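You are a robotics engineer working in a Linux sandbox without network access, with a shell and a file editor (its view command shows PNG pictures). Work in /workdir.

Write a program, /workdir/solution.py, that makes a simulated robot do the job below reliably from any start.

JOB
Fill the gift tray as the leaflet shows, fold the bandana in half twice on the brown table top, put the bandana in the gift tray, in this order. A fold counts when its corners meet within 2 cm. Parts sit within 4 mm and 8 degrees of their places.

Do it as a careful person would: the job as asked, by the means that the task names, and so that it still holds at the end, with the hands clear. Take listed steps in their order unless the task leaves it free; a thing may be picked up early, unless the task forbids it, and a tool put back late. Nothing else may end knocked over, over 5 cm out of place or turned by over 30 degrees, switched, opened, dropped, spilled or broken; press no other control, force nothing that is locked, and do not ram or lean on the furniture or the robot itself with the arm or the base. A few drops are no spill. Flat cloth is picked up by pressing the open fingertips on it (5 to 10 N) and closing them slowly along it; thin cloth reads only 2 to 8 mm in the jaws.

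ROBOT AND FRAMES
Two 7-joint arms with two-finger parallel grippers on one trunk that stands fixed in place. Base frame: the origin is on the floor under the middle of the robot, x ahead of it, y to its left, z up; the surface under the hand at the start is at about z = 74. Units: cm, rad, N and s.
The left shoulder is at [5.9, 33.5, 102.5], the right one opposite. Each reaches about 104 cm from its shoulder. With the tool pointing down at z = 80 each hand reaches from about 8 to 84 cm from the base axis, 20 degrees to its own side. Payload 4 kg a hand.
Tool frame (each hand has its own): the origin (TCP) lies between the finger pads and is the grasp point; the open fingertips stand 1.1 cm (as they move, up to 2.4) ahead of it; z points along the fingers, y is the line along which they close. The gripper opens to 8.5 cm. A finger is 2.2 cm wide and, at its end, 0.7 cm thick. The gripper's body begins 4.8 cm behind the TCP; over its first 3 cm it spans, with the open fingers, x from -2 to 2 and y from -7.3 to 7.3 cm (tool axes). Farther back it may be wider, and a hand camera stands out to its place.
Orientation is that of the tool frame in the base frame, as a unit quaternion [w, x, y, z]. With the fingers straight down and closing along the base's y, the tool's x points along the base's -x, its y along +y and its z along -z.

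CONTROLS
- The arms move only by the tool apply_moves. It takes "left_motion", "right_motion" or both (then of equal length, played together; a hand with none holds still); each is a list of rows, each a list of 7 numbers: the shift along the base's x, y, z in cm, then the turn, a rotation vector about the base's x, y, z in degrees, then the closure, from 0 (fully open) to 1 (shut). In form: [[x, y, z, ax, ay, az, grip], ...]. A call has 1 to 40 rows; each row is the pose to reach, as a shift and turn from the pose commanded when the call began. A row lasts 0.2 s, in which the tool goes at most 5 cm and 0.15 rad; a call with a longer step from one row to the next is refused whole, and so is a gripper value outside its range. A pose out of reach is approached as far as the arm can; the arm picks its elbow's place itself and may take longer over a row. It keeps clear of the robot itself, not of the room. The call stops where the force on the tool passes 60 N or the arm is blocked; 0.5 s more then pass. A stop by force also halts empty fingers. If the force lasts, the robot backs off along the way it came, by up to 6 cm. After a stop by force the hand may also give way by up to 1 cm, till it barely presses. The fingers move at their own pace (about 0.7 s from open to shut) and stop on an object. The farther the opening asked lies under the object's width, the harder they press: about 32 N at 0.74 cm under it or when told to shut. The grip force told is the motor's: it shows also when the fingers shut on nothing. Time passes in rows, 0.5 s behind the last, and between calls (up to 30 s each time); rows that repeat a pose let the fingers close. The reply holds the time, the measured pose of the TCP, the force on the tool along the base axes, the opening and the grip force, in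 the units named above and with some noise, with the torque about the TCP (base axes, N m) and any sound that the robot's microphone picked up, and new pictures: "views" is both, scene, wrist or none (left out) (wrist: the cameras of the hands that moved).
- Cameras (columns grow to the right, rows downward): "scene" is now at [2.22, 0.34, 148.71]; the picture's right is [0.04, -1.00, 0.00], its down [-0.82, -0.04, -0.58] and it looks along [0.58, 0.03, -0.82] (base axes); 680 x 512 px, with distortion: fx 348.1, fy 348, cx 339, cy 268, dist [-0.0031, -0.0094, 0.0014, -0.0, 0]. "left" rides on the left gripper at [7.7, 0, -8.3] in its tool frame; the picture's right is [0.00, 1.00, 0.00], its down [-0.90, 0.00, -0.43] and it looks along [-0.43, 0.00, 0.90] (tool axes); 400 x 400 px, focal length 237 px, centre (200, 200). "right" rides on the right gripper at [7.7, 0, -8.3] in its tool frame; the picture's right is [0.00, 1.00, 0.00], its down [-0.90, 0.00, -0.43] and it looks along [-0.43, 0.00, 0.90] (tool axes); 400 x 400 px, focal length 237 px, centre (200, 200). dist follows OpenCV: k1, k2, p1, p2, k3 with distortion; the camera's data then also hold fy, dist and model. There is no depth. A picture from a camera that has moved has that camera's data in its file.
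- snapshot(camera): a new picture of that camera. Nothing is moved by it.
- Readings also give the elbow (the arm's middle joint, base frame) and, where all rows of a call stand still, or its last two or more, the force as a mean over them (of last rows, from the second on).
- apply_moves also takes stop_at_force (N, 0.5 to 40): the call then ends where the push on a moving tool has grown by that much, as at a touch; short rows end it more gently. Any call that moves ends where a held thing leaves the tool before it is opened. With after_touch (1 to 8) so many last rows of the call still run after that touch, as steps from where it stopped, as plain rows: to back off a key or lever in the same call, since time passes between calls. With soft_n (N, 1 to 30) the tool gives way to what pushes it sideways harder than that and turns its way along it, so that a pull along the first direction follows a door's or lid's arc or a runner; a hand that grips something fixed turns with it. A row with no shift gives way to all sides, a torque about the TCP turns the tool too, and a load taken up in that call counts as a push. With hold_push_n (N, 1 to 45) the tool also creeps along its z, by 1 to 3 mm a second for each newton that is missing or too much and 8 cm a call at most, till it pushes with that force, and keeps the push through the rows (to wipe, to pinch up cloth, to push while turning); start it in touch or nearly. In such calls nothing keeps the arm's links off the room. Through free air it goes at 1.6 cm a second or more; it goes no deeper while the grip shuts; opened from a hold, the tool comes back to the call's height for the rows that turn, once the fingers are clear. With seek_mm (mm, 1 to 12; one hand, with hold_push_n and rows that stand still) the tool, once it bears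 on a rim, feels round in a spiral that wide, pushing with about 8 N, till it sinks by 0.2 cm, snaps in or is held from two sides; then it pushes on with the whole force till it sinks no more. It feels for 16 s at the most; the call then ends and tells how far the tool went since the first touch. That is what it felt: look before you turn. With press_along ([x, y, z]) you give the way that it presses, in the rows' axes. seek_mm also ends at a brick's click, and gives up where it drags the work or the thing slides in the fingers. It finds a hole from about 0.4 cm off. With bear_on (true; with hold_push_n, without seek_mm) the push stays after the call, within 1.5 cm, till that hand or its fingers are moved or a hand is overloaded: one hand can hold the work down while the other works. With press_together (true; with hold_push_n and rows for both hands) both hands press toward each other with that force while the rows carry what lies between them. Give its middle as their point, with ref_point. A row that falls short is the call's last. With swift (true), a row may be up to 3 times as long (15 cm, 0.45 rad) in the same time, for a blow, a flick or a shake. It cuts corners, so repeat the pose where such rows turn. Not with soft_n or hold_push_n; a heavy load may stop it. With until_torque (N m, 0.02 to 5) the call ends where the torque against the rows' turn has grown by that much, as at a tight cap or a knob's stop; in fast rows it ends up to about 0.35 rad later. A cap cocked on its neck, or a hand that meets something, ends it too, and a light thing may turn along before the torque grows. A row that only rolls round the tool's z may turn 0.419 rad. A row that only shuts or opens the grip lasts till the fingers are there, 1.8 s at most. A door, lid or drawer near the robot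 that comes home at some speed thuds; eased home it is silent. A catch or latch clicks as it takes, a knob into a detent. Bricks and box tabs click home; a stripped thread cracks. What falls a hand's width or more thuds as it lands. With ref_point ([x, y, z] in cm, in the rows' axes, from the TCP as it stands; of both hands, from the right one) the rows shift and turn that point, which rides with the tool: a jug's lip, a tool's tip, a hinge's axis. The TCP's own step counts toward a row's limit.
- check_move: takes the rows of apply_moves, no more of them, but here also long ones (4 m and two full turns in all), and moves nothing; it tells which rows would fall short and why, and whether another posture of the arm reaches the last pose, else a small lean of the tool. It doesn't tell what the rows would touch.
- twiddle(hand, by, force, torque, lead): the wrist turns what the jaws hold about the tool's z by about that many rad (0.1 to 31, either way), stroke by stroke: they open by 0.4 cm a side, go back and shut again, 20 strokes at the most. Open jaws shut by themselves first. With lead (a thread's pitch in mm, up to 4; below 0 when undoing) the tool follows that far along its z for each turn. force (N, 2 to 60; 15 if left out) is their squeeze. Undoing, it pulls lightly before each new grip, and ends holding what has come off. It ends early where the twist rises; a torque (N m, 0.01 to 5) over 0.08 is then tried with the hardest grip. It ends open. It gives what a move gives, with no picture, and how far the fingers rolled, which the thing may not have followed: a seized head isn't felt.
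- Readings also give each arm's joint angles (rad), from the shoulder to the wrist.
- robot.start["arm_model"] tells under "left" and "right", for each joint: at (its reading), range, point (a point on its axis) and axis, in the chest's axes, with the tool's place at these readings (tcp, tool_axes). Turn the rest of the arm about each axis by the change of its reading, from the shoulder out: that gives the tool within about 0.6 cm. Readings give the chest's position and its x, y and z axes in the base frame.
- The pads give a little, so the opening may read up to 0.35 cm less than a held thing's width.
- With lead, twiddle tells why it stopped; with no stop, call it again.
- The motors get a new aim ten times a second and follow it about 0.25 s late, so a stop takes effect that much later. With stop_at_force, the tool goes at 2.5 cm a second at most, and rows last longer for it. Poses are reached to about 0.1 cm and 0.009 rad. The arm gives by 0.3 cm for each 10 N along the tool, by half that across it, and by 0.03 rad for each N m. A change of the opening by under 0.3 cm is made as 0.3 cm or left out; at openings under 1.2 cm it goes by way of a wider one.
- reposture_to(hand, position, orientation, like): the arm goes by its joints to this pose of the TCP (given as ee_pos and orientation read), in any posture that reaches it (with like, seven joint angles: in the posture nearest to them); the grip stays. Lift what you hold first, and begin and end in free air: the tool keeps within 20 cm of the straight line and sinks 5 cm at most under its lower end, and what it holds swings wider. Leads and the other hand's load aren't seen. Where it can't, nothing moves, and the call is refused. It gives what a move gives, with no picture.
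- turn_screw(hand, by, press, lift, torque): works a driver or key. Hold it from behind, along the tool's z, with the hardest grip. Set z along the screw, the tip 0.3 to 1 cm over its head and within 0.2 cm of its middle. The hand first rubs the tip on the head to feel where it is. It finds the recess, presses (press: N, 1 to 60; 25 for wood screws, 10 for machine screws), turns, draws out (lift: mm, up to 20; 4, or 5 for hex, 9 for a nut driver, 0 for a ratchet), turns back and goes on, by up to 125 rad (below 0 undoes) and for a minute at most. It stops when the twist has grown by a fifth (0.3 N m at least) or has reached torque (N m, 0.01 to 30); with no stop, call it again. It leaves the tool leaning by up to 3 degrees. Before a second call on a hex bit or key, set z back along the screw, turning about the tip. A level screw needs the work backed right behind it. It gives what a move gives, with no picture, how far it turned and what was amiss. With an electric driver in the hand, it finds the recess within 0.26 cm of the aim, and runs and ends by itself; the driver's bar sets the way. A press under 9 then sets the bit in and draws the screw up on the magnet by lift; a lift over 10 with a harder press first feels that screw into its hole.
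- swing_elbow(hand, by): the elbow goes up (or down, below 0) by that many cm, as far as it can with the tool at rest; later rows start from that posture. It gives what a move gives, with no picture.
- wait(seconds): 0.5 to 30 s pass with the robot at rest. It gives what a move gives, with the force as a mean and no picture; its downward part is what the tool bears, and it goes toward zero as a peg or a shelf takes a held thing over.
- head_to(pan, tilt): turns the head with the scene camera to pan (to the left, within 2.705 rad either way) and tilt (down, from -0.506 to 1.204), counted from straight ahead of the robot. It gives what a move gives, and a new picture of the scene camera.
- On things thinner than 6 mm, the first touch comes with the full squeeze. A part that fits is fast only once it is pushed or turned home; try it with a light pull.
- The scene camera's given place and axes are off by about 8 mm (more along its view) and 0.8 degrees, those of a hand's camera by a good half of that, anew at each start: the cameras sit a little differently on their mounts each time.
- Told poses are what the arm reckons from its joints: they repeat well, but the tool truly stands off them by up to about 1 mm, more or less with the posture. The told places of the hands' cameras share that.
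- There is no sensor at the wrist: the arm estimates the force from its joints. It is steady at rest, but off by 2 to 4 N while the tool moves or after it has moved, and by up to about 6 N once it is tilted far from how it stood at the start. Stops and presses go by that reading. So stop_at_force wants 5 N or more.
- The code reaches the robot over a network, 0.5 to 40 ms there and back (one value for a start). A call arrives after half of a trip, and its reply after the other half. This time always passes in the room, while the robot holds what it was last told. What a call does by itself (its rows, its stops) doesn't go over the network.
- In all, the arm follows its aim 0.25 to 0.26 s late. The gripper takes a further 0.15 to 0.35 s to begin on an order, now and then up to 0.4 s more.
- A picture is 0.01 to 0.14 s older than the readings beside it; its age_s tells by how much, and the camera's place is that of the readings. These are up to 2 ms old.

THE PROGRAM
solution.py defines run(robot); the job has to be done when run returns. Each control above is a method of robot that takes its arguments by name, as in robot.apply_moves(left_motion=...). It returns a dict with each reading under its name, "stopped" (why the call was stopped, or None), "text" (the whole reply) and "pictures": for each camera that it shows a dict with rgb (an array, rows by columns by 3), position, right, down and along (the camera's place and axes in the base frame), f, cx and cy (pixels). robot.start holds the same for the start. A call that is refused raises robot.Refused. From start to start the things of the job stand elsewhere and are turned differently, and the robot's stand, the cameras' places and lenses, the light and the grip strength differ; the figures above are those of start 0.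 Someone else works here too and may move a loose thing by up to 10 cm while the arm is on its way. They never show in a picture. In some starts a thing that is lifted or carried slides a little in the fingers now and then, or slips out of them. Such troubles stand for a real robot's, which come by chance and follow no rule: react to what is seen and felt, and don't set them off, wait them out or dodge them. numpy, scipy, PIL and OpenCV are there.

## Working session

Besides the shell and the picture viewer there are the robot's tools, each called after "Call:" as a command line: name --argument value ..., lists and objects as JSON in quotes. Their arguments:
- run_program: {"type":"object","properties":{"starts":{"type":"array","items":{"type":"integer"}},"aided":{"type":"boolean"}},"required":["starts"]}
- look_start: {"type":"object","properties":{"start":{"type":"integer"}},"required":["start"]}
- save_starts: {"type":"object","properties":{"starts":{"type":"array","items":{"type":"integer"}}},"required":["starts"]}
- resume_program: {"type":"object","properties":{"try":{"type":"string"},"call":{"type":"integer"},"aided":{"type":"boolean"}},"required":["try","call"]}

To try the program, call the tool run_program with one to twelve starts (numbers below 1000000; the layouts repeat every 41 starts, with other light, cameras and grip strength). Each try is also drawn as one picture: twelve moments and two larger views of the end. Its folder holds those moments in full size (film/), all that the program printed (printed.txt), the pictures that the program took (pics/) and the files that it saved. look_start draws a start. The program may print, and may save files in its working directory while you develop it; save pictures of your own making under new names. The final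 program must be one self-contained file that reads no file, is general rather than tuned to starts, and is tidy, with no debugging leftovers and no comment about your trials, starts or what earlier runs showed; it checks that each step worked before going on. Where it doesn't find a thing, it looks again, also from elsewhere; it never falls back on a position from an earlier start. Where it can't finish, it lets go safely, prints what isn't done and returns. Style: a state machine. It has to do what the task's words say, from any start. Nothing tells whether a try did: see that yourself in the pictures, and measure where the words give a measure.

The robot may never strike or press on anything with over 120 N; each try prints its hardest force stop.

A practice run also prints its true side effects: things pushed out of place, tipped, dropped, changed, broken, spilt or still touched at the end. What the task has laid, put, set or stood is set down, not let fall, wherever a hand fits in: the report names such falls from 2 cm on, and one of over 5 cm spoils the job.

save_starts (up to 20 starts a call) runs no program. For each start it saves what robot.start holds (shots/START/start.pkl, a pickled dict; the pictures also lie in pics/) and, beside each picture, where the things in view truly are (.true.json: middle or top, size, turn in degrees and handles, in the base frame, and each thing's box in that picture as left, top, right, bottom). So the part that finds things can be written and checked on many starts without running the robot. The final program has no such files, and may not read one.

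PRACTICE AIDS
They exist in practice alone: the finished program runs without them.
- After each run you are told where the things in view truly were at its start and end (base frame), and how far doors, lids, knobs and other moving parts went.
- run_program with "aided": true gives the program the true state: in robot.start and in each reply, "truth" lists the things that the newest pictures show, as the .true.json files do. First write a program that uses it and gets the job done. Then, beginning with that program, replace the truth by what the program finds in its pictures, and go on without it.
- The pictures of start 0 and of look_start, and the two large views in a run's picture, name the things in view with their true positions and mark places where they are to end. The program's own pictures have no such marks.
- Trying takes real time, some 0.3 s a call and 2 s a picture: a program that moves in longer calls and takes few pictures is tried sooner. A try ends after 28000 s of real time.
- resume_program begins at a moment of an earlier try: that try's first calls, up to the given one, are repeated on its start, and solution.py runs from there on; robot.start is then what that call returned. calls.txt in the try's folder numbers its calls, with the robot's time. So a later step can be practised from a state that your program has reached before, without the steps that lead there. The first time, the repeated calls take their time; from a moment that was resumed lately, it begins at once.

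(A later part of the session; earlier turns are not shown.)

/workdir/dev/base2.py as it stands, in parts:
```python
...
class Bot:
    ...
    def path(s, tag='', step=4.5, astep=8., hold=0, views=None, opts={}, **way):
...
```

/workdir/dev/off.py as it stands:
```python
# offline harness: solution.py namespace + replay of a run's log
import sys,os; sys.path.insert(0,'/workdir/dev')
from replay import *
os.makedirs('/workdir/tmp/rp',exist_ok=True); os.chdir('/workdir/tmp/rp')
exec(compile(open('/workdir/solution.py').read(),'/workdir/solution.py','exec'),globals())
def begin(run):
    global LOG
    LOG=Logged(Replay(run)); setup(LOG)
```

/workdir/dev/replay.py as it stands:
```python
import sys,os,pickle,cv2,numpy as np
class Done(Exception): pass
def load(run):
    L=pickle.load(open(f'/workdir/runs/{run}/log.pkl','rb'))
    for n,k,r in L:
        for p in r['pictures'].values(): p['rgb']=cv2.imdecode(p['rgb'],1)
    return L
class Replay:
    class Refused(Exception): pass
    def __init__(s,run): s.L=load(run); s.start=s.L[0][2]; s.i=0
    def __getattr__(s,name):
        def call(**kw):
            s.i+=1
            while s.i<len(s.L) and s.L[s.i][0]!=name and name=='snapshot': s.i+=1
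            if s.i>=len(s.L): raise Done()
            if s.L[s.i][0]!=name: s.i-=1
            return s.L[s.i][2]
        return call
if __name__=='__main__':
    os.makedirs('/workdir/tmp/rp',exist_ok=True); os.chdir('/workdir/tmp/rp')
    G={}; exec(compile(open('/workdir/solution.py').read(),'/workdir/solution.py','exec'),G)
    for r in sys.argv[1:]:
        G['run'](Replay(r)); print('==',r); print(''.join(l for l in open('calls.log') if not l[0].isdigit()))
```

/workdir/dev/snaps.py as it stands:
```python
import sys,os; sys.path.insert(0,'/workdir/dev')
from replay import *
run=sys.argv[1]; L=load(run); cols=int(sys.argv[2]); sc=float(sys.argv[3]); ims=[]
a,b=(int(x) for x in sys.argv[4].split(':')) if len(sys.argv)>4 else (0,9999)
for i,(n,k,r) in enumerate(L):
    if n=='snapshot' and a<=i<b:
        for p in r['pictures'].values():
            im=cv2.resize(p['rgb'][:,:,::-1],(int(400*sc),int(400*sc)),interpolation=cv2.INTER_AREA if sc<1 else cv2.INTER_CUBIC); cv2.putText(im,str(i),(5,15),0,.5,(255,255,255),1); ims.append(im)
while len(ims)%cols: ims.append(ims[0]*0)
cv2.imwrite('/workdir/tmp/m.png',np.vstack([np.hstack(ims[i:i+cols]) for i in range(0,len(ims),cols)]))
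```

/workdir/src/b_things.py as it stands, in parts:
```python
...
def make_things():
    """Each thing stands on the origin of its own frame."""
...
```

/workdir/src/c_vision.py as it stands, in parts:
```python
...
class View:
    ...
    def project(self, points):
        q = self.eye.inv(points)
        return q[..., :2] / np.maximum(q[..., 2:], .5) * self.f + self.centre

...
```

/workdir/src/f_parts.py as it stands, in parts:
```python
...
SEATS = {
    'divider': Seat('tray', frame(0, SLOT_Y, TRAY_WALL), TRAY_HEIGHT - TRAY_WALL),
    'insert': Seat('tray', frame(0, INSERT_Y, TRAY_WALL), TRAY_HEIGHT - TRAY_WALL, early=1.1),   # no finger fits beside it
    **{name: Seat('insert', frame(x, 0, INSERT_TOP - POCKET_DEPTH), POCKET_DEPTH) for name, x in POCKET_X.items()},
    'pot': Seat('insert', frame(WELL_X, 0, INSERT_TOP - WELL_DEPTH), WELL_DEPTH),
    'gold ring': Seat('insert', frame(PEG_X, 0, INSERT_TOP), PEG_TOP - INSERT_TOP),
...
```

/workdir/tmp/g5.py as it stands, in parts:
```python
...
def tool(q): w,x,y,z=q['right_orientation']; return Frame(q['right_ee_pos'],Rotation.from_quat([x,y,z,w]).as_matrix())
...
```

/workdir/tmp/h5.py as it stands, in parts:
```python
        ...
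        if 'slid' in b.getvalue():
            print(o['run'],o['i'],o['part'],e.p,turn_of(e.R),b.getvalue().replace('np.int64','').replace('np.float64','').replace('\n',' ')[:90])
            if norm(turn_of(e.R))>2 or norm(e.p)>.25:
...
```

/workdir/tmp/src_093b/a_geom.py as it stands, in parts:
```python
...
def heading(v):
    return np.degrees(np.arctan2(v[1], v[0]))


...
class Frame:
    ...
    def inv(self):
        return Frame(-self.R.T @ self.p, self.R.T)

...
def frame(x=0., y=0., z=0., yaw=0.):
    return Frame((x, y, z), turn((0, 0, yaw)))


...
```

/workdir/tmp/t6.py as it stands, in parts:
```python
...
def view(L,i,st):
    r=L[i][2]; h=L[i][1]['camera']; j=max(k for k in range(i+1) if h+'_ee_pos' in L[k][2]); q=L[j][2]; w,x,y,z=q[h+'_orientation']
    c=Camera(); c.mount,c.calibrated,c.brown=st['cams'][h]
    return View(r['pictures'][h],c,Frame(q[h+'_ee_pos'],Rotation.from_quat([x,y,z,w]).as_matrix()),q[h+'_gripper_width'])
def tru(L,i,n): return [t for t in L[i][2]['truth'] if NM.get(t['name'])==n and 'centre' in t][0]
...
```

View /workdir/tmp/m.png

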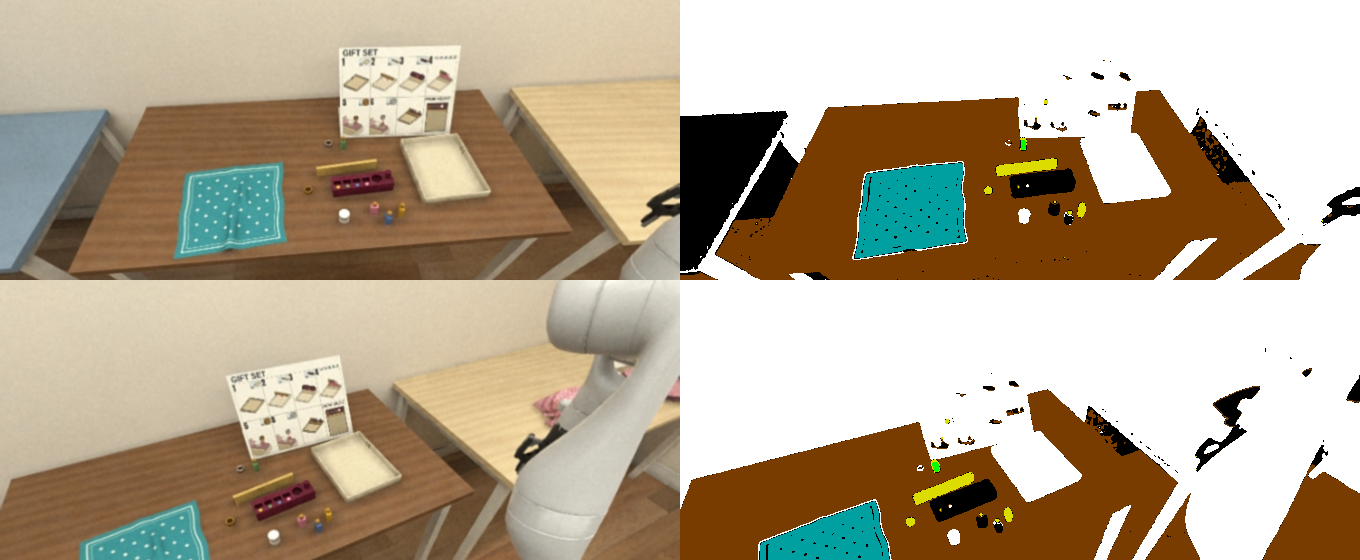

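```bash
cd /workdir; grep -h "^mount.*tray" runs/1[01]*/calls.log runs/121*/calls.log | sed 's/np.int64//g; s/np.float64//g' | sed -E 's/([0-9]\.[0-9]{2})[0-9]+/\1/g' | cut -c1-170; grep -vE '^[0-9]+ (apply|repos)' runs/121_start206/calls.log | grep -vE '^(  File|Traceback|    |<run)' | cut -c1-170 | head -130
```

```text
mount [0.36 0.26 0.01 0.19 0.25 0.18] [('insert', ((1484), (0.95))), ('tray', ((240), (0.90))), ('divider', ((271), (0.90)))]
mount [-0.12  0.39 -0.36  0.1   0.2   0.19] [('insert', ((1334), (0.95))), ('tray', ((137), (0.75))), ('divider', ((401), (0.89)))]
mount [ 0.2  -0.59 -0.71  0.44  0.02  0.2 ] [('insert', ((1690), (0.98))), ('tray', ((270), (0.91))), ('divider', ((469), (0.96)))]
mount [-0.07  0.3   0.03  0.18 -0.35  0.54] [('insert', ((1685), (0.99))), ('tray', ((383), (0.95))), ('divider', ((435), (0.93)))]
mount [ 0.36  0.12 -0.06 -0.27  0.    0.13] [('insert', ((1370), (0.97))), ('tray', ((257), (0.92))), ('divider', ((487), (0.96)))]
mount [ 0.56  0.06 -0.7   0.27 -0.2  -0.73] [('insert', ((1425), (0.95))), ('tray', ((163), (0.75))), ('divider', ((469), (0.91)))]
mount [-0.34  0.09 -0.1   0.25 -0.2  -0.49] [('insert', ((1448), (0.96))), ('tray', ((322), (0.89))), ('divider', ((288), (0.98)))]
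mount [ 0.51 -0.27 -0.17 -0.48  0.3  -0.56] [('insert', ((1447), (0.96))), ('tray', ((215), (0.87))), ('divider', ((485), (0.93)))]
mount [-0.55 -0.35  0.42 -0.04  0.49  0.39] [('insert', ((1382), (0.97))), ('tray', ((315), (0.93))), ('divider', ((275), (0.90)))]
mount [-0.16  0.08 -0.14 -0.02 -0.15 -0.17] [('insert', ((1467), (0.96))), ('tray', ((229), (0.82))), ('divider', ((404), (0.98)))]
mount [ 0.25 -0.42 -0.54 -0.25  0.01 -0.25] [('insert', ((1368), (0.95))), ('tray', ((153), (0.92))), ('divider', ((336), (0.93)))]
mount [-0.36 -0.29 -0.58 -0.06  0.21  0.32] [('insert', ((1482), (0.97))), ('tray', ((303), (0.89))), ('divider', ((453), (0.97)))]
mount [ 0.06 -0.18  0.44 -0.08 -0.44  0.08] [('insert', ((1619), (0.97))), ('tray', ((319), (0.92))), ('divider', ((222), (0.89)))]
mount [ 0.37 -0.4   0.37  0.37  0.08  0.05] [('insert', ((1523), (0.98))), ('tray', ((332), (0.92))), ('divider', ((461), (0.95)))]
mount [-0.25  0.02  0.1  -0.88 -0.18  0.13] [('insert', ((1285), (0.97))), ('tray', ((84), (0.57))), ('divider', ((415), (0.96)))]
mount [ 0.42 -0.13  0.06  0.15 -0.02  0.28] [('insert', ((1403), (0.98))), ('tray', ((136), (0.80))), ('divider', ((511), (0.95)))]
mount [-0.65 -0.12  0.4  -0.01 -0.07 -0.23] [('insert', ((1375), (0.96))), ('tray', ((191), (0.87))), ('divider', ((453), (1.0)))]
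mount [ 0.08  0.53  1.04  0.14  0.24 -0.34] [('insert', ((1548), (0.98))), ('tray', ((224), (0.89))), ('divider', ((493), (0.99)))]
mount [-0.08 -0.27 -0.34  0.38  0.2  -0.16] [('insert', ((1471), (0.95))), ('tray', ((224), (0.83))), ('divider', ((484), (0.94)))]
mount [-0.49 -0.01  0.52  0.27  0.11  0.1 ] [('insert', ((1425), (0.97))), ('tray', ((192), (0.84))), ('divider', ((511), (0.97)))]
STATE survey None 0
3 head_ t17.0 r23 pan=-0.1 tilt=0.95 
4 snaps t0.0 r24 camera=scene 
  found insert 0.95 275 0.71 [ 57.8  -19.46  74.  ] 91.8 [-0. -0.  1.]
  found insert 0.95 367 0.96 [ 57.76 -19.34  74.  ] -88.3 [-0. -0.  1.]
  found divider 0.95 116 0.82 [ 74.35 -12.24  74.  ] 137.4 [ 0. -0.  1.]
  found tray 0.96 101 0.58 [ 56.35 -46.29  74.  ] 6.6 [-0. -0.  1.]
  leaflet 0.9147009 (array([ 75.5, -43.5,  74. ]), np.float64(-92.0))
6 snaps t0.0 r31 camera=right 
8 snaps t0.0 r35 camera=right 
10 snaps t0.0 r38 camera=right 
12 snaps t0.0 r44 camera=right 
14 snaps t0.0 r46 camera=right 
  found insert 0.96 174 0.57 [ 58.51 -18.83  74.  ] 92.5 [0. 0. 1.]
  found insert 0.96 272 0.99 [ 58.51 -18.79  74.  ] -87.6 [-0. -0.  1.]
  found tray 1.0 50 0.53 [ 57.5  -46.52  74.  ] 7.7 [-0.  0.  1.]
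  found insert 0.94 173 0.48 [ 58.54 -18.73  74.  ] 92.4 [ 0. -0.  1.]
  found insert 0.94 342 0.94 [ 58.53 -18.78  74.01] -87.7 [-0.  0.  1.]
  found divider 1.0 78 0.86 [ 75.42 -11.18  74.  ] 137.9 [ 0. -0.  1.]
  found insert 0.95 99 0.29 [ 58.55 -19.64  74.  ] 92.7 [-0. -0.  1.]
  found insert 0.95 256 0.76 [ 58.49 -18.74  74.01] -87.7 [-0. -0.  1.]
  found insert 0.98 215 0.69 [ 58.78 -19.    74.02] -87.9 [ 0. -0.  1.]
  found insert 0.98 108 0.34 [ 58.83 -18.73  74.  ] 92.3 [ 0. -0.  1.]
  found insert 0.93 353 0.96 [ 58.94 -18.84  74.01] -87.7 [0. 0. 1.]
  found insert 0.93 203 0.55 [ 58.95 -18.76  74.  ] 92.4 [-0.  0.  1.]
mount [ 0.06 -0.18  0.44 -0.08 -0.44  0.08] [('insert', (np.int64(1619), np.float64(0.9788391777509069))), ('tray', (np.int64(319), np.float64(0.9219653179190751))), ('di
ribs 22.290266
  found green 0.71 316 0.94 [ 48.05 -18.09  74.01] 103.4 [ 0. -0.  1.]
  found blue 0.67 332 0.99 [ 48.82 -13.62  74.01] -165.7 [-0.  0.  1.]
  found pink 0.66 186 0.96 [44.28  0.25 74.  ] 67.1 [-0. -0.  1.]
  found yellow 0.49 106 0.49 [37.73 -8.13 74.  ] 114.9 [0. 0. 1.]
  found yellow 0.39 67 0.28 [38.77 -9.13 74.  ] 142.3 [ 0. -0.  1.]
  found pot 0.96 154 0.91 [ 38.83 -20.67  74.  ] 13.6 [ 0. -0.  1.]
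  found gold ring 0.88 153 1.0 [37.38 -8.23 74.  ] -6.0 [-0.  0.  1.]
  found silver ring 0.95 204 1.0 [ 46.03 -23.5   74.  ] -4.5 [-0. -0.  1.]
mount [ 0.06 -0.19  0.46 -0.09 -0.45  0.08]
STATE find_parts None 0
17 snaps t0.0 r107 camera=right 
20 snaps t0.0 r116 camera=right 
22 snaps t0.0 r120 camera=right 
24 snaps t0.0 r127 camera=right 
27 snaps t0.0 r137 camera=right 
29 snaps t0.0 r144 camera=right 
31 snaps t0.0 r151 camera=right 
33 snaps t0.0 r158 camera=right 
find_parts: the yellow is nowhere to be seen
! find_parts None the yellow is nowhere to be seen
STATE recover None 0
38 snaps t0.0 r172 camera=right 
  confirm tray 74 0.99 [-0.02  0.01 -0.  ]
STATE find_parts None 1
40 snaps t0.0 r176 camera=right 
43 snaps t0.0 r185 camera=right 
45 snaps t0.0 r190 camera=right 
47 snaps t0.0 r197 camera=right 
50 snaps t0.0 r207 camera=right 
52 snaps t0.0 r214 camera=right 
54 snaps t0.0 r221 camera=right 
  found yellow 0.43 43 0.52 [ 73.46 -22.9   74.  ] 115.9 [ 0. -0.  1.]
56 snaps t0.0 r228 camera=right 
find_parts: the yellow is nowhere to be seen
! find_parts None the yellow is nowhere to be seen
STATE recover None 1
61 snaps t0.0 r239 camera=right 
  confirm tray 76 1.0 [-0.01  0.01 -0.01]
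STATE find_parts None 2
63 snaps t0.0 r243 camera=right 
66 snaps t0.0 r251 camera=right 
68 snaps t0.0 r255 camera=right 
70 snaps t0.0 r261 camera=right 
73 snaps t0.0 r269 camera=right 
75 snaps t0.0 r276 camera=right 
77 snaps t0.0 r282 camera=right 
79 snaps t0.0 r288 camera=right 
  found yellow 0.41 37 0.45 [ 73.45 -22.89  74.  ] -64.5 [-0.  0.  1.]
find_parts: the yellow is nowhere to be seen
! find_parts None the yellow is nowhere to be seen
STATE recover None 2
84 snaps t0.0 r301 camera=right 
  confirm tray 76 1.0 [-0.   -0.01 -0.01]
STATE find_parts None 3
86 snaps t0.0 r306 camera=right 
89 snaps t0.0 r315 camera=right 
91 snaps t0.0 r320 camera=right 
94 snaps t0.0 r329 camera=right 
97 snaps t0.0 r338 camera=right 
99 snaps t0.0 r345 camera=right 
101 snaps t0.0 r352 camera=right 
  found yellow 0.47 43 0.52 [ 73.47 -22.82  74.  ] 121.0 [-0. -0.  1.]
103 snaps t0.0 r360 camera=right 
  found yellow 0.55 74 0.86 [ 72.83 -24.04  74.  ] -105.9 [-0. -0.  1.]
STATE fetch_tray None 0
STATE next_part None 0
STATE take_part divider 0
  plan divider 2.8 [-2.47  0.    3.44] lean [ 7.41 -6.71] [-9.91 -1.31] yaw 318 188
105 snaps t0.0 r369 camera=right 
  confirm divider 124 0.98 [-0.02 -0.08  0.01]
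  take [ 0.05 -0.07  0.02] width 1.2 20.4
109 snaps t0.0 r375 camera=right 
  held 49 0.98 [0.03 0.03 0.  ] [ 0.08  0.   -0.01]
STATE seat_part divider 0
112 snaps t0.0 r384 camera=right 
  held 29 0.73 [ 0.21  0.01 -0.02] [ 0.01 -0.   -0.04]
  host 84 0.99 [ 0.01  0.04 -0.01] [-0.    0.01  0.05]
  level 0.02 [0.0, 0.6, 3.0]
116 snaps t0.0 r397 camera=right 
  held 25 0.61 [-0.01 -0.    0.  ] [-0.04 -0.   -0.13]
  host 83 0.99 [ 0.01  0.01 -0.  ] [-0.    0.02 -0.07]
  seat divider -0.04 [0.6, -0.4, 2.0]
STATE check_part divider 0
125 snaps t0.0 r444 camera=right 
  confirm tray 45 0.96 [ 0.12  0.11 -0.01]
  confirm divider 78 0.98 [ 0.05 -0.06  0.01]
  sits divider [ 0.04 -0.07  0.01] 0.1
STATE next_part divider 0
STATE take_part insert 0
  plan insert 1.7 [0.   0.   4.75] lean [0. 0.] [-0.03 -0.01] yaw 92 187
127 snaps t0.0 r448 camera=right 
  confirm insert 301 0.96 [-0.01  0.05  0.01]
  confirm green 79 0.96 [-0.02  0.05 -0.  ]
  confirm silver ring 51 1.0 [-0.02  0.02 -0.  ]
  take [0.03 0.11 0.04] width 5.56 7.9
131 snaps t0.0 r457 camera=right 
  held 251 0.94 [ 0.02 -0.08 -0.01] [-0.27  0.15  0.19]
STATE seat_part insert 0
134 snaps t0.0 r469 camera=right 
  held 236 0.91 [-0.01  0.14  0.01] [ 0.25 -0.14  0.15]
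  host 14 1.0 [-0.02 -0.    0.  ] [-0.    0.   -0.01]
  seat insert -0.04 [0.7, 0.8, 0.0]
STATE check_part insert 0
```

```bash
cd /workdir; python3 dev/snaps.py 121_start206 4 1 4:35; python3 - <<'E'
import sys; sys.path.insert(0,'/workdir/dev')
from replay import *
L=load('121_start206')
for t in L[4][2]['truth']:
    if 'centre' in t: print(t['name'],t['centre'],t.get('yaw'))
E
grep -vE '^[0-9]+ (repos)' runs/121_start206/calls.log | sed -n '/STATE take_part green 0/,/STATE take_part blue 0/p' | cut -c1-170 | head -120
```

```text
gift tray [57.3, -46.0, 75.5] 7.0
divider bar [75.4, -11.4, 75.8] 138.0
velvet insert [58.5, -18.8, 77.3] -88.0
yellow miniature [72.9, -23.9, 76.5] 59.0
green miniature [47.9, -17.9, 76.5] -78.0
blue miniature [48.7, -13.5, 76.5] 12.0
pink miniature [44.1, 0.3, 76.5] 64.0
hand cream pot [38.7, -20.5, 75.6] -6.0
gold scarf ring [37.2, -8.1, 74.7] -85.0
silver scarf ring [45.9, -23.4, 74.7] 53.0
bandana [56.5, 23.1, 74.2] None
STATE take_part green 0
  plan green 1.2 [0.  0.  4.4] lean [0. 0.] [-0.05 -0.  ] yaw 282 187
161 apply t349.5 r551  r[15] [ 48.01 -17.97  85.44] F[1.5, -0.3, 0.3] w3.04 g0.0 q[-0.   0.8  1.4] 
162 snaps t0.0 r552 camera=right 
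  confirm green 73 0.95 [ 0.04 -0.04 -0.  ]
  confirm blue 48 0.94 [ 0.03  0.06 -0.  ]
  confirm pot 51 0.98 [-0.02  0.01  0.  ]
163 apply t350.4 r553  r[1] [ 48.04 -18.09  82.42] F[0.0, -0.3, 0.6] w3.04 g0.0 q[-0.   0.7  1.4] 
164 apply t352.9 r555 stop_at_force=7 r[10] [ 48.03 -18.14  78.4 ] F[1.0, 0.3, 1.5] w3.04 g0.0 q[-0.   0.6  1.4] 
165 apply t354.7 r558  r[1] [ 48.03 -18.13  78.43] F[0.7, -0.1, 0.5] w1.6 g20.5 q[-0.   0.6  1.4] 
  take [-0.04 -0.06 -0.02] width 1.6 20.5
166 snaps t0.0 r559 camera=right 
  held 19 0.72 [-0.06  0.05  0.  ] [0.17 0.03 0.  ]
167 apply t355.7 r561  r[2] [ 48.1  -18.17  79.94] F[-0.1, 0.6, -1.2] w1.6 g20.5 q[-0.   0.6  1.4] 
STATE seat_part green 0
168 apply t359.8 r568  r[17] [ 51.45 -35.32  86.52] F[-0.8, -1.0, -0.9] w1.6 g20.8 q[0.4 0.9 0.4] 
169 snaps t0.0 r569 camera=right 
  held 30 0.89 [-0.01 -0.04  0.18] [-0.09  0.41 -0.03]
  host 185 0.99 [-0.04  0.03  0.02] [ 0.   -0.01  0.11]
170 apply t361.1 r571  r[3] [ 51.38 -35.39  84.24] F[-1.0, -0.2, 0.8] w1.6 g20.9 q[0.4 0.8 0.5] 
171 snaps t0.0 r572 camera=right 
  held 22 0.75 [-0.    0.03  0.16] [0.07 1.08 0.01]
  host 161 0.96 [ 0.02 -0.01  0.01] [ 0.   -0.01 -0.06]
172 apply t362.7 r574 stop_at_force=6 r[4] [ 51.55 -35.36  83.36] F[0.7, 1.1, 1.0] w1.6 g20.7 q[0.4 0.8 0.5] 
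173 apply t365.0 r579 stop_at_force=6 r[7] [ 51.47 -35.39  82.63] F[0.0, 1.2, 1.8] w1.6 g21.1 q[0.4 0.8 0.5] stopped in row 7 (right hand): the force on the tool changed 
  seat green 1.31 [0.0, 1.2, 1.8]
! rim green 0 1.31
174 apply t365.9 r580  r[2] [ 51.6  -35.3   84.37] F[-0.7, 0.7, -0.3] w1.6 g20.2 q[0.4 0.9 0.4] 
175 apply t366.9 r582  r[2] [ 51.61 -35.39  84.45] F[-0.2, 0.8, -0.1] w1.6 g20.5 q[0.4 0.9 0.5] 
176 snaps t0.0 r583 camera=right 
  held 31 0.88 [-0.    0.02  0.04] [0.03 0.78 0.01]
  host 167 0.99 [0.03 0.   0.02] [ 0.   -0.02  0.02]
177 apply t368.4 r586 stop_at_force=6 r[4] [ 51.57 -35.37  83.38] F[0.1, 0.3, 2.2] w1.6 g20.7 q[0.4 0.8 0.5] 
178 apply t370.3 r589 stop_at_force=6 r[7] [ 51.69 -35.33  82.64] F[-0.7, -0.4, 5.5] w1.6 g20.8 q[0.4 0.8 0.4] 
179 apply t371.5 r591 stop_at_force=6 r[8] [ 51.71 -35.34  82.66] F[0.2, -0.5, 2.6] w1.6 g21.0 q[0.4 0.8 0.4] stopped in row 3 (right hand): the force on the tool changed
  seat green 1.29 [0.2, -0.5, 2.6]
! rim green 1 1.29
180 apply t372.4 r593  r[2] [ 51.61 -35.31  84.43] F[0.6, -0.3, -2.0] w1.6 g20.7 q[0.4 0.9 0.4] 
181 apply t373.4 r595  r[2] [ 51.66 -35.33  84.41] F[0.4, 0.1, -1.4] w1.6 g20.6 q[0.4 0.9 0.4] 
182 snaps t0.0 r596 camera=right 
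  held 32 0.92 [ 0.   -0.02  0.02] [-0.05  0.79 -0.01]
  host 162 0.97 [0.   0.   0.02] [ 0.01 -0.01 -0.02]
183 apply t376.0 r601 stop_at_force=6 r[4] [ 51.69 -35.33  83.47] F[0.2, 0.0, 1.0] w1.6 g20.5 q[0.4 0.9 0.4] 
184 apply t377.9 r604 stop_at_force=6 r[7] [ 51.72 -35.24  82.67] F[-0.8, -0.8, 4.2] w1.6 g20.6 q[0.4 0.9 0.4] 
185 apply t379.1 r607 stop_at_force=6 r[8] [ 51.69 -35.24  82.68] F[-0.7, -1.0, 1.8] w1.6 g21.0 q[0.4 0.9 0.4] stopped in row 3 (right hand): the force on the tool change
  seat green 1.27 [-0.7, -1.0, 1.8]
! rim green 2 1.27
186 apply t380.1 r609  r[2] [ 51.75 -35.33  84.43] F[-1.1, 0.0, -1.8] w1.6 g20.8 q[0.4 0.9 0.4] 
187 apply t381.0 r610  r[2] [ 51.65 -35.31  84.52] F[-0.8, -0.7, -1.9] w1.6 g20.8 q[0.4 0.9 0.4] 
188 snaps t0.0 r611 camera=right 
  held 34 0.92 [0.01 0.   0.05] [-0.    0.55  0.01]
  host 160 0.97 [ 0.05 -0.02  0.01] [ 0.01 -0.01  0.11]
189 apply t383.2 r616 stop_at_force=6 r[4] [ 51.7  -35.42  83.45] F[-1.1, -1.1, 0.9] w1.6 g20.8 q[0.4 0.9 0.4] 
190 apply t385.0 r619 stop_at_force=6 r[6] [ 51.75 -35.52  82.65] F[-1.1, -0.2, 2.4] w1.6 g20.4 q[0.4 0.9 0.4] 
191 apply t386.1 r621 stop_at_force=6 r[7] [ 51.76 -35.52  82.65] F[-1.6, -0.4, 2.1] w1.6 g20.7 q[0.4 0.9 0.4] stopped in row 3 (right hand): the force on the tool change
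  seat green 1.18 [-1.6, -0.4, 2.1]
! rim green 3 1.18
192 apply t387.1 r623  r[2] [ 51.47 -35.41  84.09] F[-0.2, -0.7, -1.5] w1.6 g21.1 q[0.4 0.8 0.5] 
193 apply t388.0 r625  r[2] [ 51.48 -35.37  84.18] F[0.3, -0.5, -1.7] w1.6 g20.6 q[0.4 0.8 0.4] 
194 snaps t0.0 r626 camera=right 
  held 28 0.85 [-0.   -0.01  0.27] [ 0.03  1.12 -0.02]
! slid in hand green [-0.   -0.01  0.27] 0.85
  host 163 0.98 [-0.03  0.02 -0.01] [ 0.01 -0.01 -0.09]
195 apply t389.6 r628 stop_at_force=6 r[4] [ 51.7  -35.31  83.29] F[-0.3, -0.6, 0.5] w1.6 g20.6 q[0.4 0.8 0.4] 
196 apply t391.3 r631 stop_at_force=6 r[6] [ 51.71 -35.36  82.6 ] F[-1.2, 0.4, 4.1] w1.6 g20.4 q[0.4 0.8 0.4] 
197 apply t392.6 r633 stop_at_force=6 r[8] [ 51.68 -35.36  82.61] F[-1.0, -0.3, 1.6] w1.6 g20.6 q[0.4 0.8 0.4] stopped in row 3 (right hand): the force on the tool change
  seat green 1.31 [-1.0, -0.3, 1.6]
! rim green 4 1.31
198 apply t393.5 r635  r[2] [ 51.49 -35.39  84.4 ] F[-0.6, 0.1, -1.8] w1.6 g20.8 q[0.4 0.9 0.4] 
199 apply t394.4 r638  r[2] [ 51.61 -35.3   84.38] F[-0.9, -0.2, -0.9] w1.6 g20.6 q[0.4 0.8 0.4] 
200 snaps t0.0 r639 camera=right 
  held 32 0.9 [0.  0.  0.1] [ 0.04  1.37 -0.02]
  host 164 0.98 [ 0.03  0.   -0.  ] [ 0.01 -0.02  0.02]
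201 apply t396.0 r641 stop_at_force=6 r[4] [ 51.57 -35.3   83.39] F[0.9, 0.2, 0.4] w1.6 g20.5 q[0.4 0.9 0.4] 
202 apply t397.9 r643 stop_at_force=6 r[7] [ 51.52 -35.22  82.57] F[0.8, -1.1, 3.4] w1.6 g20.9 q[0.4 0.8 0.4] 
203 apply t399.1 r646 stop_at_force=6 r[7] [ 51.51 -35.22  82.49] F[0.2, -1.2, 0.1] w1.6 g21.1 q[0.4 0.8 0.4] stopped in row 3 (right hand): the force on the tool changed
  seat green 1.1 [0.2, -1.2, 0.1]
! rim green 5 1.1
204 apply t400.2 r648  r[3] [ 51.67 -35.32  84.54] F[-0.3, -0.6, -0.3] w1.6 g20.5 q[0.4 0.9 0.4] 
205 apply t401.2 r649  r[2] [ 51.67 -35.32  84.42] F[-0.5, -0.7, 0.5] w1.6 g20.7 q[0.4 0.9 0.4] 
206 snaps t0.0 r650 camera=right 
  held 29 0.88 [ 0.   -0.01  0.04] [-0.05  0.35 -0.01]
  host 161 0.98 [ 0.04  0.05 -0.02] [ 0.   -0.01 -0.13]
207 apply t403.6 r653 stop_at_force=6 r[4] [ 51.74 -35.45  83.45] F[-0.4, -0.6, 1.7] w1.6 g20.0 q[0.4 0.9 0.4] 
208 apply t405.5 r656 stop_at_force=6 r[7] [ 51.83 -35.44  82.66] F[-1.0, -0.6, 3.9] w1.6 g21.0 q[0.4 0.9 0.4] 
209 apply t406.6 r657 stop_at_force=6 r[8] [ 51.82 -35.45  82.66] F[-0.1, -0.7, 2.9] w1.6 g20.6 q[0.4 0.9 0.4] stopped in row 3 (right hand): the force on the tool change
  seat green 1.25 [-0.1, -0.7, 2.9]
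! rim green 6 1.25
210 apply t407.5 r658  r[2] [ 51.69 -35.32  84.44] F[0.3, -0.5, -1.6] w1.6 g20.8 q[0.4 0.9 0.4] 
STATE set_part_down green 0
211 apply t408.7 r660  r[3] [ 51.68 -35.33  89.04] F[-1.0, 0.2, -1.3] w1.6 g21.0 q[0.4 1.  0.4] 
212 snaps t0.0 r660 camera=right 
  held 31 0.88 [ 0.01 -0.    0.09] [ 0.04  1.02 -0.02]
213 apply t411.9 r664  r[9] [ 55.32 -10.81  81.41] F[0.5, -0.5, 0.6] w1.6 g21.1 q[0.2 1.  0.2] 
214 apply t415.0 r667 stop_at_force=6 r[13] [ 55.29 -10.83  78.5 ] F[0.4, -0.2, 4.7] w1.6 g20.9 q[0.2 0.9 0.2] 
! set down green [ 55. -11.  74.] -0.37
215 apply t416.2 r669  r[1] [ 55.21 -10.8   78.31] F[0.1, 0.2, 0.8] w3.2 g0.1 q[0.2 0.9 0.2] 
216 apply t417.9 r670  r[6] [ 55.22 -10.78  85.37] F[-0.5, -0.6, -1.8] w3.2 g0.0 q[0.3 1.1 0.2] 
STATE take_part green 1
  plan green 0.9 [0.  0.  4.4] lean [0. 0.] [0.06 0.04] yaw 210 187
217 apply t419.4 r671  r[4] [ 55.03 -11.05  85.33] F[0.2, 1.0, 1.5] w3.2 g0.0 q[0.2 1.  0.3] 
218 snaps t0.0 r672 camera=right 
  confirm green 72 0.94 [ 0.23  0.06 -0.  ]
  confirm blue 76 0.92 [-0.02 -0.07 -0.  ]
  confirm pink 57 0.86 [-0.16  0.04 -0.  ]
  confirm pot 48 0.92 [-0.02 -0.04  0.  ]
219 apply t420.4 r673  r[1] [ 55.23 -10.91  82.38] F[0.1, -1.3, 0.7] w3.2 g0.0 q[0.2 0.9 0.2] 
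220 apply t422.7 r675 stop_at_force=7 r[9] [ 55.25 -10.93  78.44] F[-0.3, 0.9, 0.5] w3.2 g0.1 q[0.2 0.8 0.3] 
221 apply t424.5 r677  r[1] [ 55.25 -10.93  78.45] F[-0.1, 0.8, 0.5] w1.6 g20.8 q[0.2 0.8 0.3] 
  take [0.02 0.01 0.04] width 1.6 20.8
222 snaps t0.0 r677 camera=right 
  held 34 0.95 [-0.02  0.06  0.  ] [0.16 0.1  0.02]
223 apply t425.5 r678  r[2] [ 55.19 -10.97  79.93] F[-0.2, 0.7, -1.9] w1.6 g21.3 q[0.2 0.9 0.2] 
STATE seat_part green 1
224 apply t428.2 r681  r[11] [ 51.59 -35.33  86.67] F[-0.2, 0.7, 0.0] w1.6 g21.2 q[0.4 0.9 0.4] 
225 snaps t0.0 r681 camera=right 
  held 25 0.82 [0.   0.   0.11] [-0.04  0.88  0.04]
  host 188 1.0 [ 0.02 -0.01 -0.01] [ 0.01 -0.01  0.03]
226 apply t429.5 r683  r[3] [ 51.61 -35.22  84.25] F[0.7, -0.8, 0.5] w1.6 g21.2 q[0.4 0.8 0.4] 
227 snaps t0.0 r684 camera=right 
```

View /workdir/tmp/m.png

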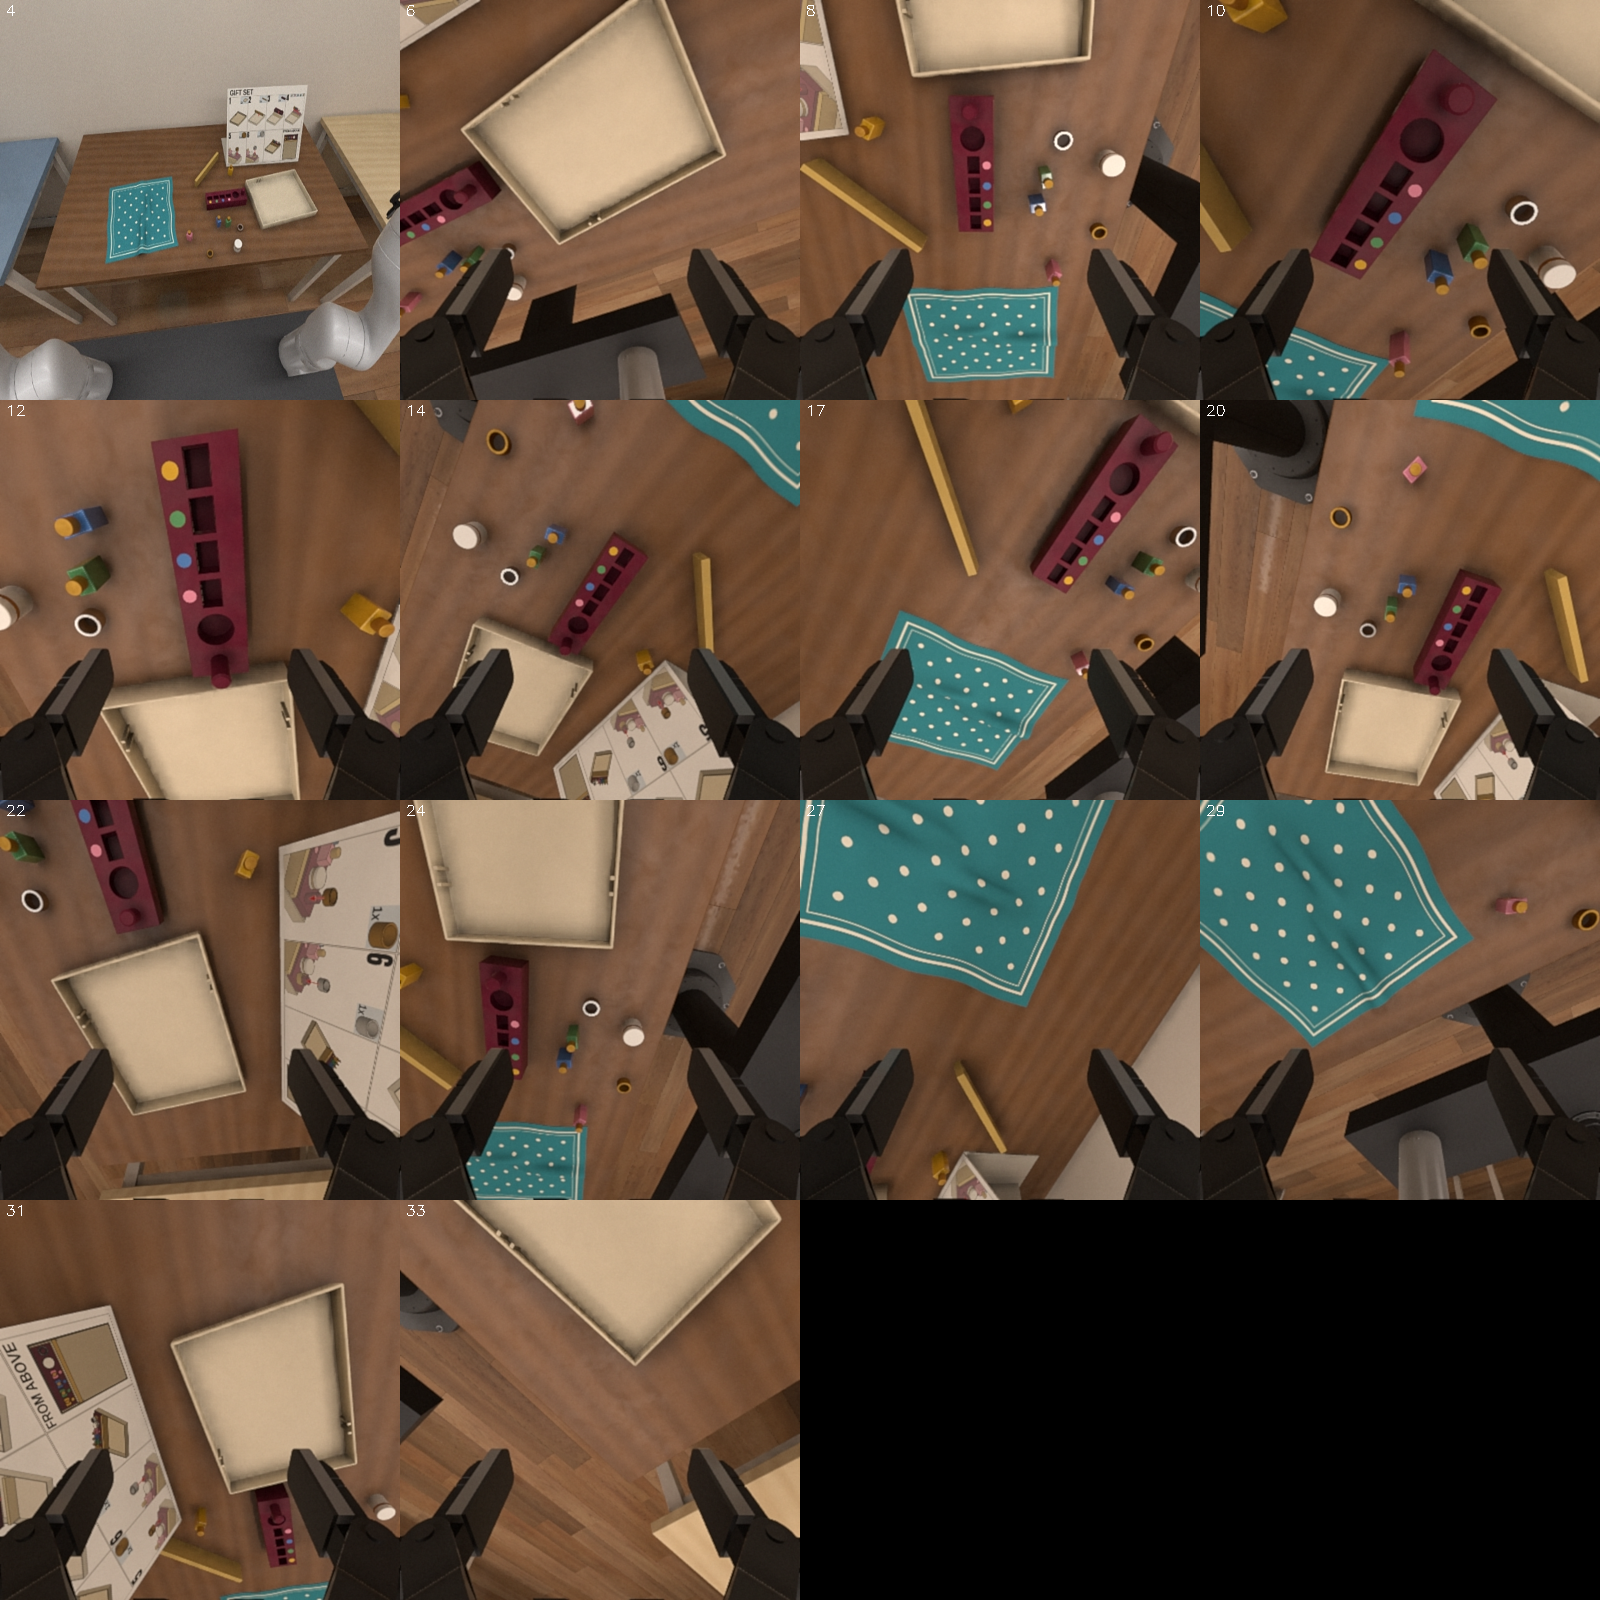

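```bash
cd /workdir; cat > tmp/h1.py <<'E'
import sys; sys.path.insert(0,'/workdir/dev'); sys.path.insert(0,'/workdir/tmp')
from off import *
from t6 import *
run,name=sys.argv[1:3]; L=load(run); S=pickle.load(open(f'/workdir/runs/{run}/states.pkl','rb')); T=make_things(); ims=[]
for i in map(int,sys.argv[3:]):
    st=S[max(k for k in S if k<=i)]; v=view(L,i,st)
    try: t=tru(L,i,name)
    except IndexError: print(i,'no truth'); continue
    try: n=tru(L,i,'insert'); ins=frame(*n['centre'][:2],74.4,n['yaw'])
    except IndexError: ins=None
    print(i,'tool',v.tool.p,'true in tool',v.tool.inv(t['centre']),'yaw',t['yaw'],round(heading(v.tool.R[:,0]),1),'tilt',t.get('tilt'),'vs seat',ins and (ins@SEATS[name].pose).inv(t['centre']), n['yaw'] if ins else '')
    p=v.project(np.array(t['centre'])); im=np.clip(v.rgb,0,255).astype(np.uint8)[:,:,::-1]; u,w=int(p[0]),int(p[1])
    ims.append(cv2.resize(np.pad(im,((60,60),(60,60),(0,0)))[w:w+120,u:u+120],None,fx=3.3,fy=3.3,interpolation=cv2.INTER_CUBIC))
cv2.imwrite('/workdir/tmp/m.png',np.hstack(ims[:4]))
E
python3 tmp/h1.py 121_start206 green 166 169 171 176 182 188 194 200 206 222 225 227; grep -vE '^[0-9]+ (repos|apply)' runs/121_start206/calls.log | sed -n '/STATE take_part pink 0/,/STATE take_part gold/p' | cut -c1-120
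```

```text
166 tool [ 48.03 -18.13  78.43] true in tool [ 0.24 -0.    1.93] yaw -80.0 100.0 tilt 0 vs seat [-1.09 17.69 -0.1 ] 7.0
169 tool [ 51.45 -35.32  86.52] true in tool [ 0.06 -0.11  1.92] yaw -173.0 7.2 tilt 0 vs seat [0.27 0.09 8.  ] 7.0
171 tool [ 51.38 -35.39  84.24] true in tool [ 0.15 -0.07  1.94] yaw -173.0 7.1 tilt 0 vs seat [ 0.26 -0.01  5.7 ] 7.0
176 tool [ 51.61 -35.39  84.45] true in tool [ 0.14 -0.08  1.95] yaw -173.0 7.5 tilt 1 vs seat [ 0.36 -0.02  5.9 ] 7.0
182 tool [ 51.66 -35.33  84.41] true in tool [ 0.12 -0.03  1.91] yaw -173.0 7.6 tilt 2 vs seat [ 0.36 -0.02  5.9 ] 7.0
188 tool [ 51.65 -35.31  84.52] true in tool [ 0.14 -0.01  1.92] yaw -173.0 7.4 tilt 3 vs seat [ 0.36 -0.02  6.  ] 7.0
194 tool [ 51.48 -35.37  84.18] true in tool [ 0.14 -0.06  1.88] yaw -173.0 7.5 tilt 0 vs seat [ 0.26 -0.01  5.7 ] 7.0
200 tool [ 51.61 -35.3   84.38] true in tool [ 0.13 -0.09  1.98] yaw -173.0 6.9 tilt 1 vs seat [0.37 0.08 5.8 ] 7.0
206 tool [ 51.67 -35.32  84.42] true in tool [ 0.12 -0.03  1.92] yaw -173.0 6.9 tilt 2 vs seat [ 0.35 -0.12  5.9 ] 7.0
222 tool [ 55.25 -10.93  78.45] true in tool [-0.03 -0.05  1.95] yaw -152.0 27.5 tilt 0 vs seat [ 6.8  23.67 -0.1 ] 7.0
225 tool [ 51.59 -35.33  86.67] true in tool [-0.09 -0.05  1.97] yaw -172.0 7.5 tilt 0 vs seat [ 0.15 -0.1   8.1 ] 7.0
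227 tool [ 51.61 -35.22  84.25] true in tool [-0.07 -0.05  1.95] yaw -173.0 7.1 tilt 1 vs seat [0.16 0.   5.7 ] 7.0
STATE take_part pink 0
  plan pink 0.9 [0.  0.  4.4] lean [ 0. -0.] [0.11 0.05] yaw 246 187
252 snaps t0.0 r727 camera=right 
  confirm pink 84 0.98 [ 0.01 -0.12 -0.  ]
  take [-0.03  0.02 -0.08] width 1.6 20.6
256 snaps t0.0 r733 camera=right 
  held 21 0.76 [-0.01  0.06 -0.  ] [0.08 0.03 0.06]
STATE seat_part pink 0
259 snaps t0.0 r738 camera=right 
  held 29 0.87 [0.   0.02 0.15] [0.05 0.98 0.01]
  host 115 0.86 [0.02 0.03 0.01] [ 0.   -0.01 -0.06]
261 snaps t0.0 r741 camera=right 
  held 30 0.89 [ 0.01 -0.02  0.1 ] [-0.08  1.63  0.  ]
  host 103 0.84 [ 0.02 -0.03  0.02] [ 0.   -0.01  0.11]
  seat pink 1.24 [-0.5, -0.5, 0.9]
! rim pink 0 1.24
267 snaps t0.0 r751 camera=right 
  held 26 0.84 [ 0.   -0.02  0.06] [ 0.03  0.81 -0.05]
  host 104 0.85 [0.07 0.03 0.01] [-0.   -0.01 -0.05]
  seat pink 1.28 [1.1, 0.2, 2.1]
! rim pink 1 1.28
273 snaps t0.0 r761 camera=right 
  held 29 0.87 [-0.   -0.03 -0.03] [ 0.05 -0.   -0.06]
  host 102 0.73 [0.04 0.   0.02] [-0.   -0.01 -0.05]
  seat pink 1.31 [-0.2, -0.2, 2.0]
! rim pink 2 1.31
279 snaps t0.0 r774 camera=right 
  held 25 0.82 [-0.    0.01  0.01] [ 0.12  0.14 -0.04]
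  host 109 0.77 [-0.   -0.01  0.01] [ 0.   -0.01  0.05]
  seat pink 1.17 [-1.6, 0.0, 1.6]
! rim pink 3 1.17
285 snaps t0.0 r787 camera=right 
  held 27 0.84 [ 0.   -0.01  0.16] [-0.06  1.29  0.01]
  host 100 0.83 [-0.02 -0.01 -0.  ] [-0. -0. -0.]
  seat pink 1.38 [-0.2, 0.9, 1.9]
! rim pink 4 1.38
291 snaps t0.0 r796 camera=right 
  held 25 0.82 [ 0.   -0.01  0.07] [ 0.06  1.44 -0.05]
  host 101 0.83 [ 0.02 -0.    0.01] [ 0.   -0.01 -0.09]
  seat pink -0.27 [1.7, -0.5, 5.5]
STATE check_part pink 0
297 snaps t0.0 r810 camera=right 
  confirm tray 31 1.0 [ 0.02 -0.01  0.  ]
  confirm insert 166 0.85 [ 0.21  0.05 -0.  ]
  confirm pink 53 0.91 [-0.06 -0.    0.  ]
  sits pink [-0.06  0.01  0.  ] 0.7
STATE next_part pink 0
STATE take_part pot 0
  plan pot 1.1 [0.   0.   4.21] lean [0. 0.] [0.16 0.06] yaw 194 187
299 snaps t0.0 r817 camera=right 
  confirm pot 50 1.0 [ 0.09  0.08 -0.  ]
  confirm gold ring 51 1.0 [ 0.01  0.09 -0.  ]
  confirm silver ring 51 1.0 [ 0.03  0.03 -0.  ]
  take [ 0.07  0.04 -0.02] width 3.2 5.8
303 snaps t0.0 r828 camera=right 
  held 34 0.95 [-0.06  0.05 -0.01] [ 0.08  0.07 -0.  ]
STATE seat_part pot 0
306 snaps t0.0 r834 camera=right 
  held 33 0.92 [ 0.01 -0.    0.1 ] [0.01 0.41 0.  ]
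  host 111 0.84 [ 0.07 -0.01 -0.01] [-0.01 -0.    0.11]
308 snaps t0.0 r837 camera=right 
  held 30 0.87 [ 0.01  0.01 -0.03] [ 0.04  0.01 -0.  ]
  host 106 0.82 [-0.06 -0.02 -0.02] [-0.01 -0.01 -0.01]
  seat pot 1.45 [-1.3, -0.9, 1.4]
! rim pot 0 1.45
313 snaps t0.0 r845 camera=right 
  held 27 0.84 [ 0.01 -0.01 -0.05] [-0.01  0.27  0.  ]
  host 108 0.82 [-0.03  0.01 -0.01] [-0.01 -0.   -0.06]
  seat pot 1.43 [-0.9, 0.5, 0.9]
! rim pot 1 1.43
318 snaps t0.0 r854 camera=right 
  held 25 0.82 [ 0.01 -0.01  0.02] [ 0.03  0.28 -0.  ]
  host 106 0.82 [0.1  0.02 0.02] [-0.02  0.   -0.06]
  seat pot -0.03 [1.1, -0.9, 2.9]
STATE check_part pot 0
324 snaps t0.0 r872 camera=right 
  confirm tray 58 1.0 [ 0.04  0.02 -0.  ]
  confirm insert 168 0.91 [ 0.23  0.02 -0.  ]
  confirm pot 33 1.0 [-0.12  0.06 -0.  ]
  sits pot [-0.11  0.07  0.  ] 0.0
STATE next_part pot 0
STATE take_part gold ring 0
```

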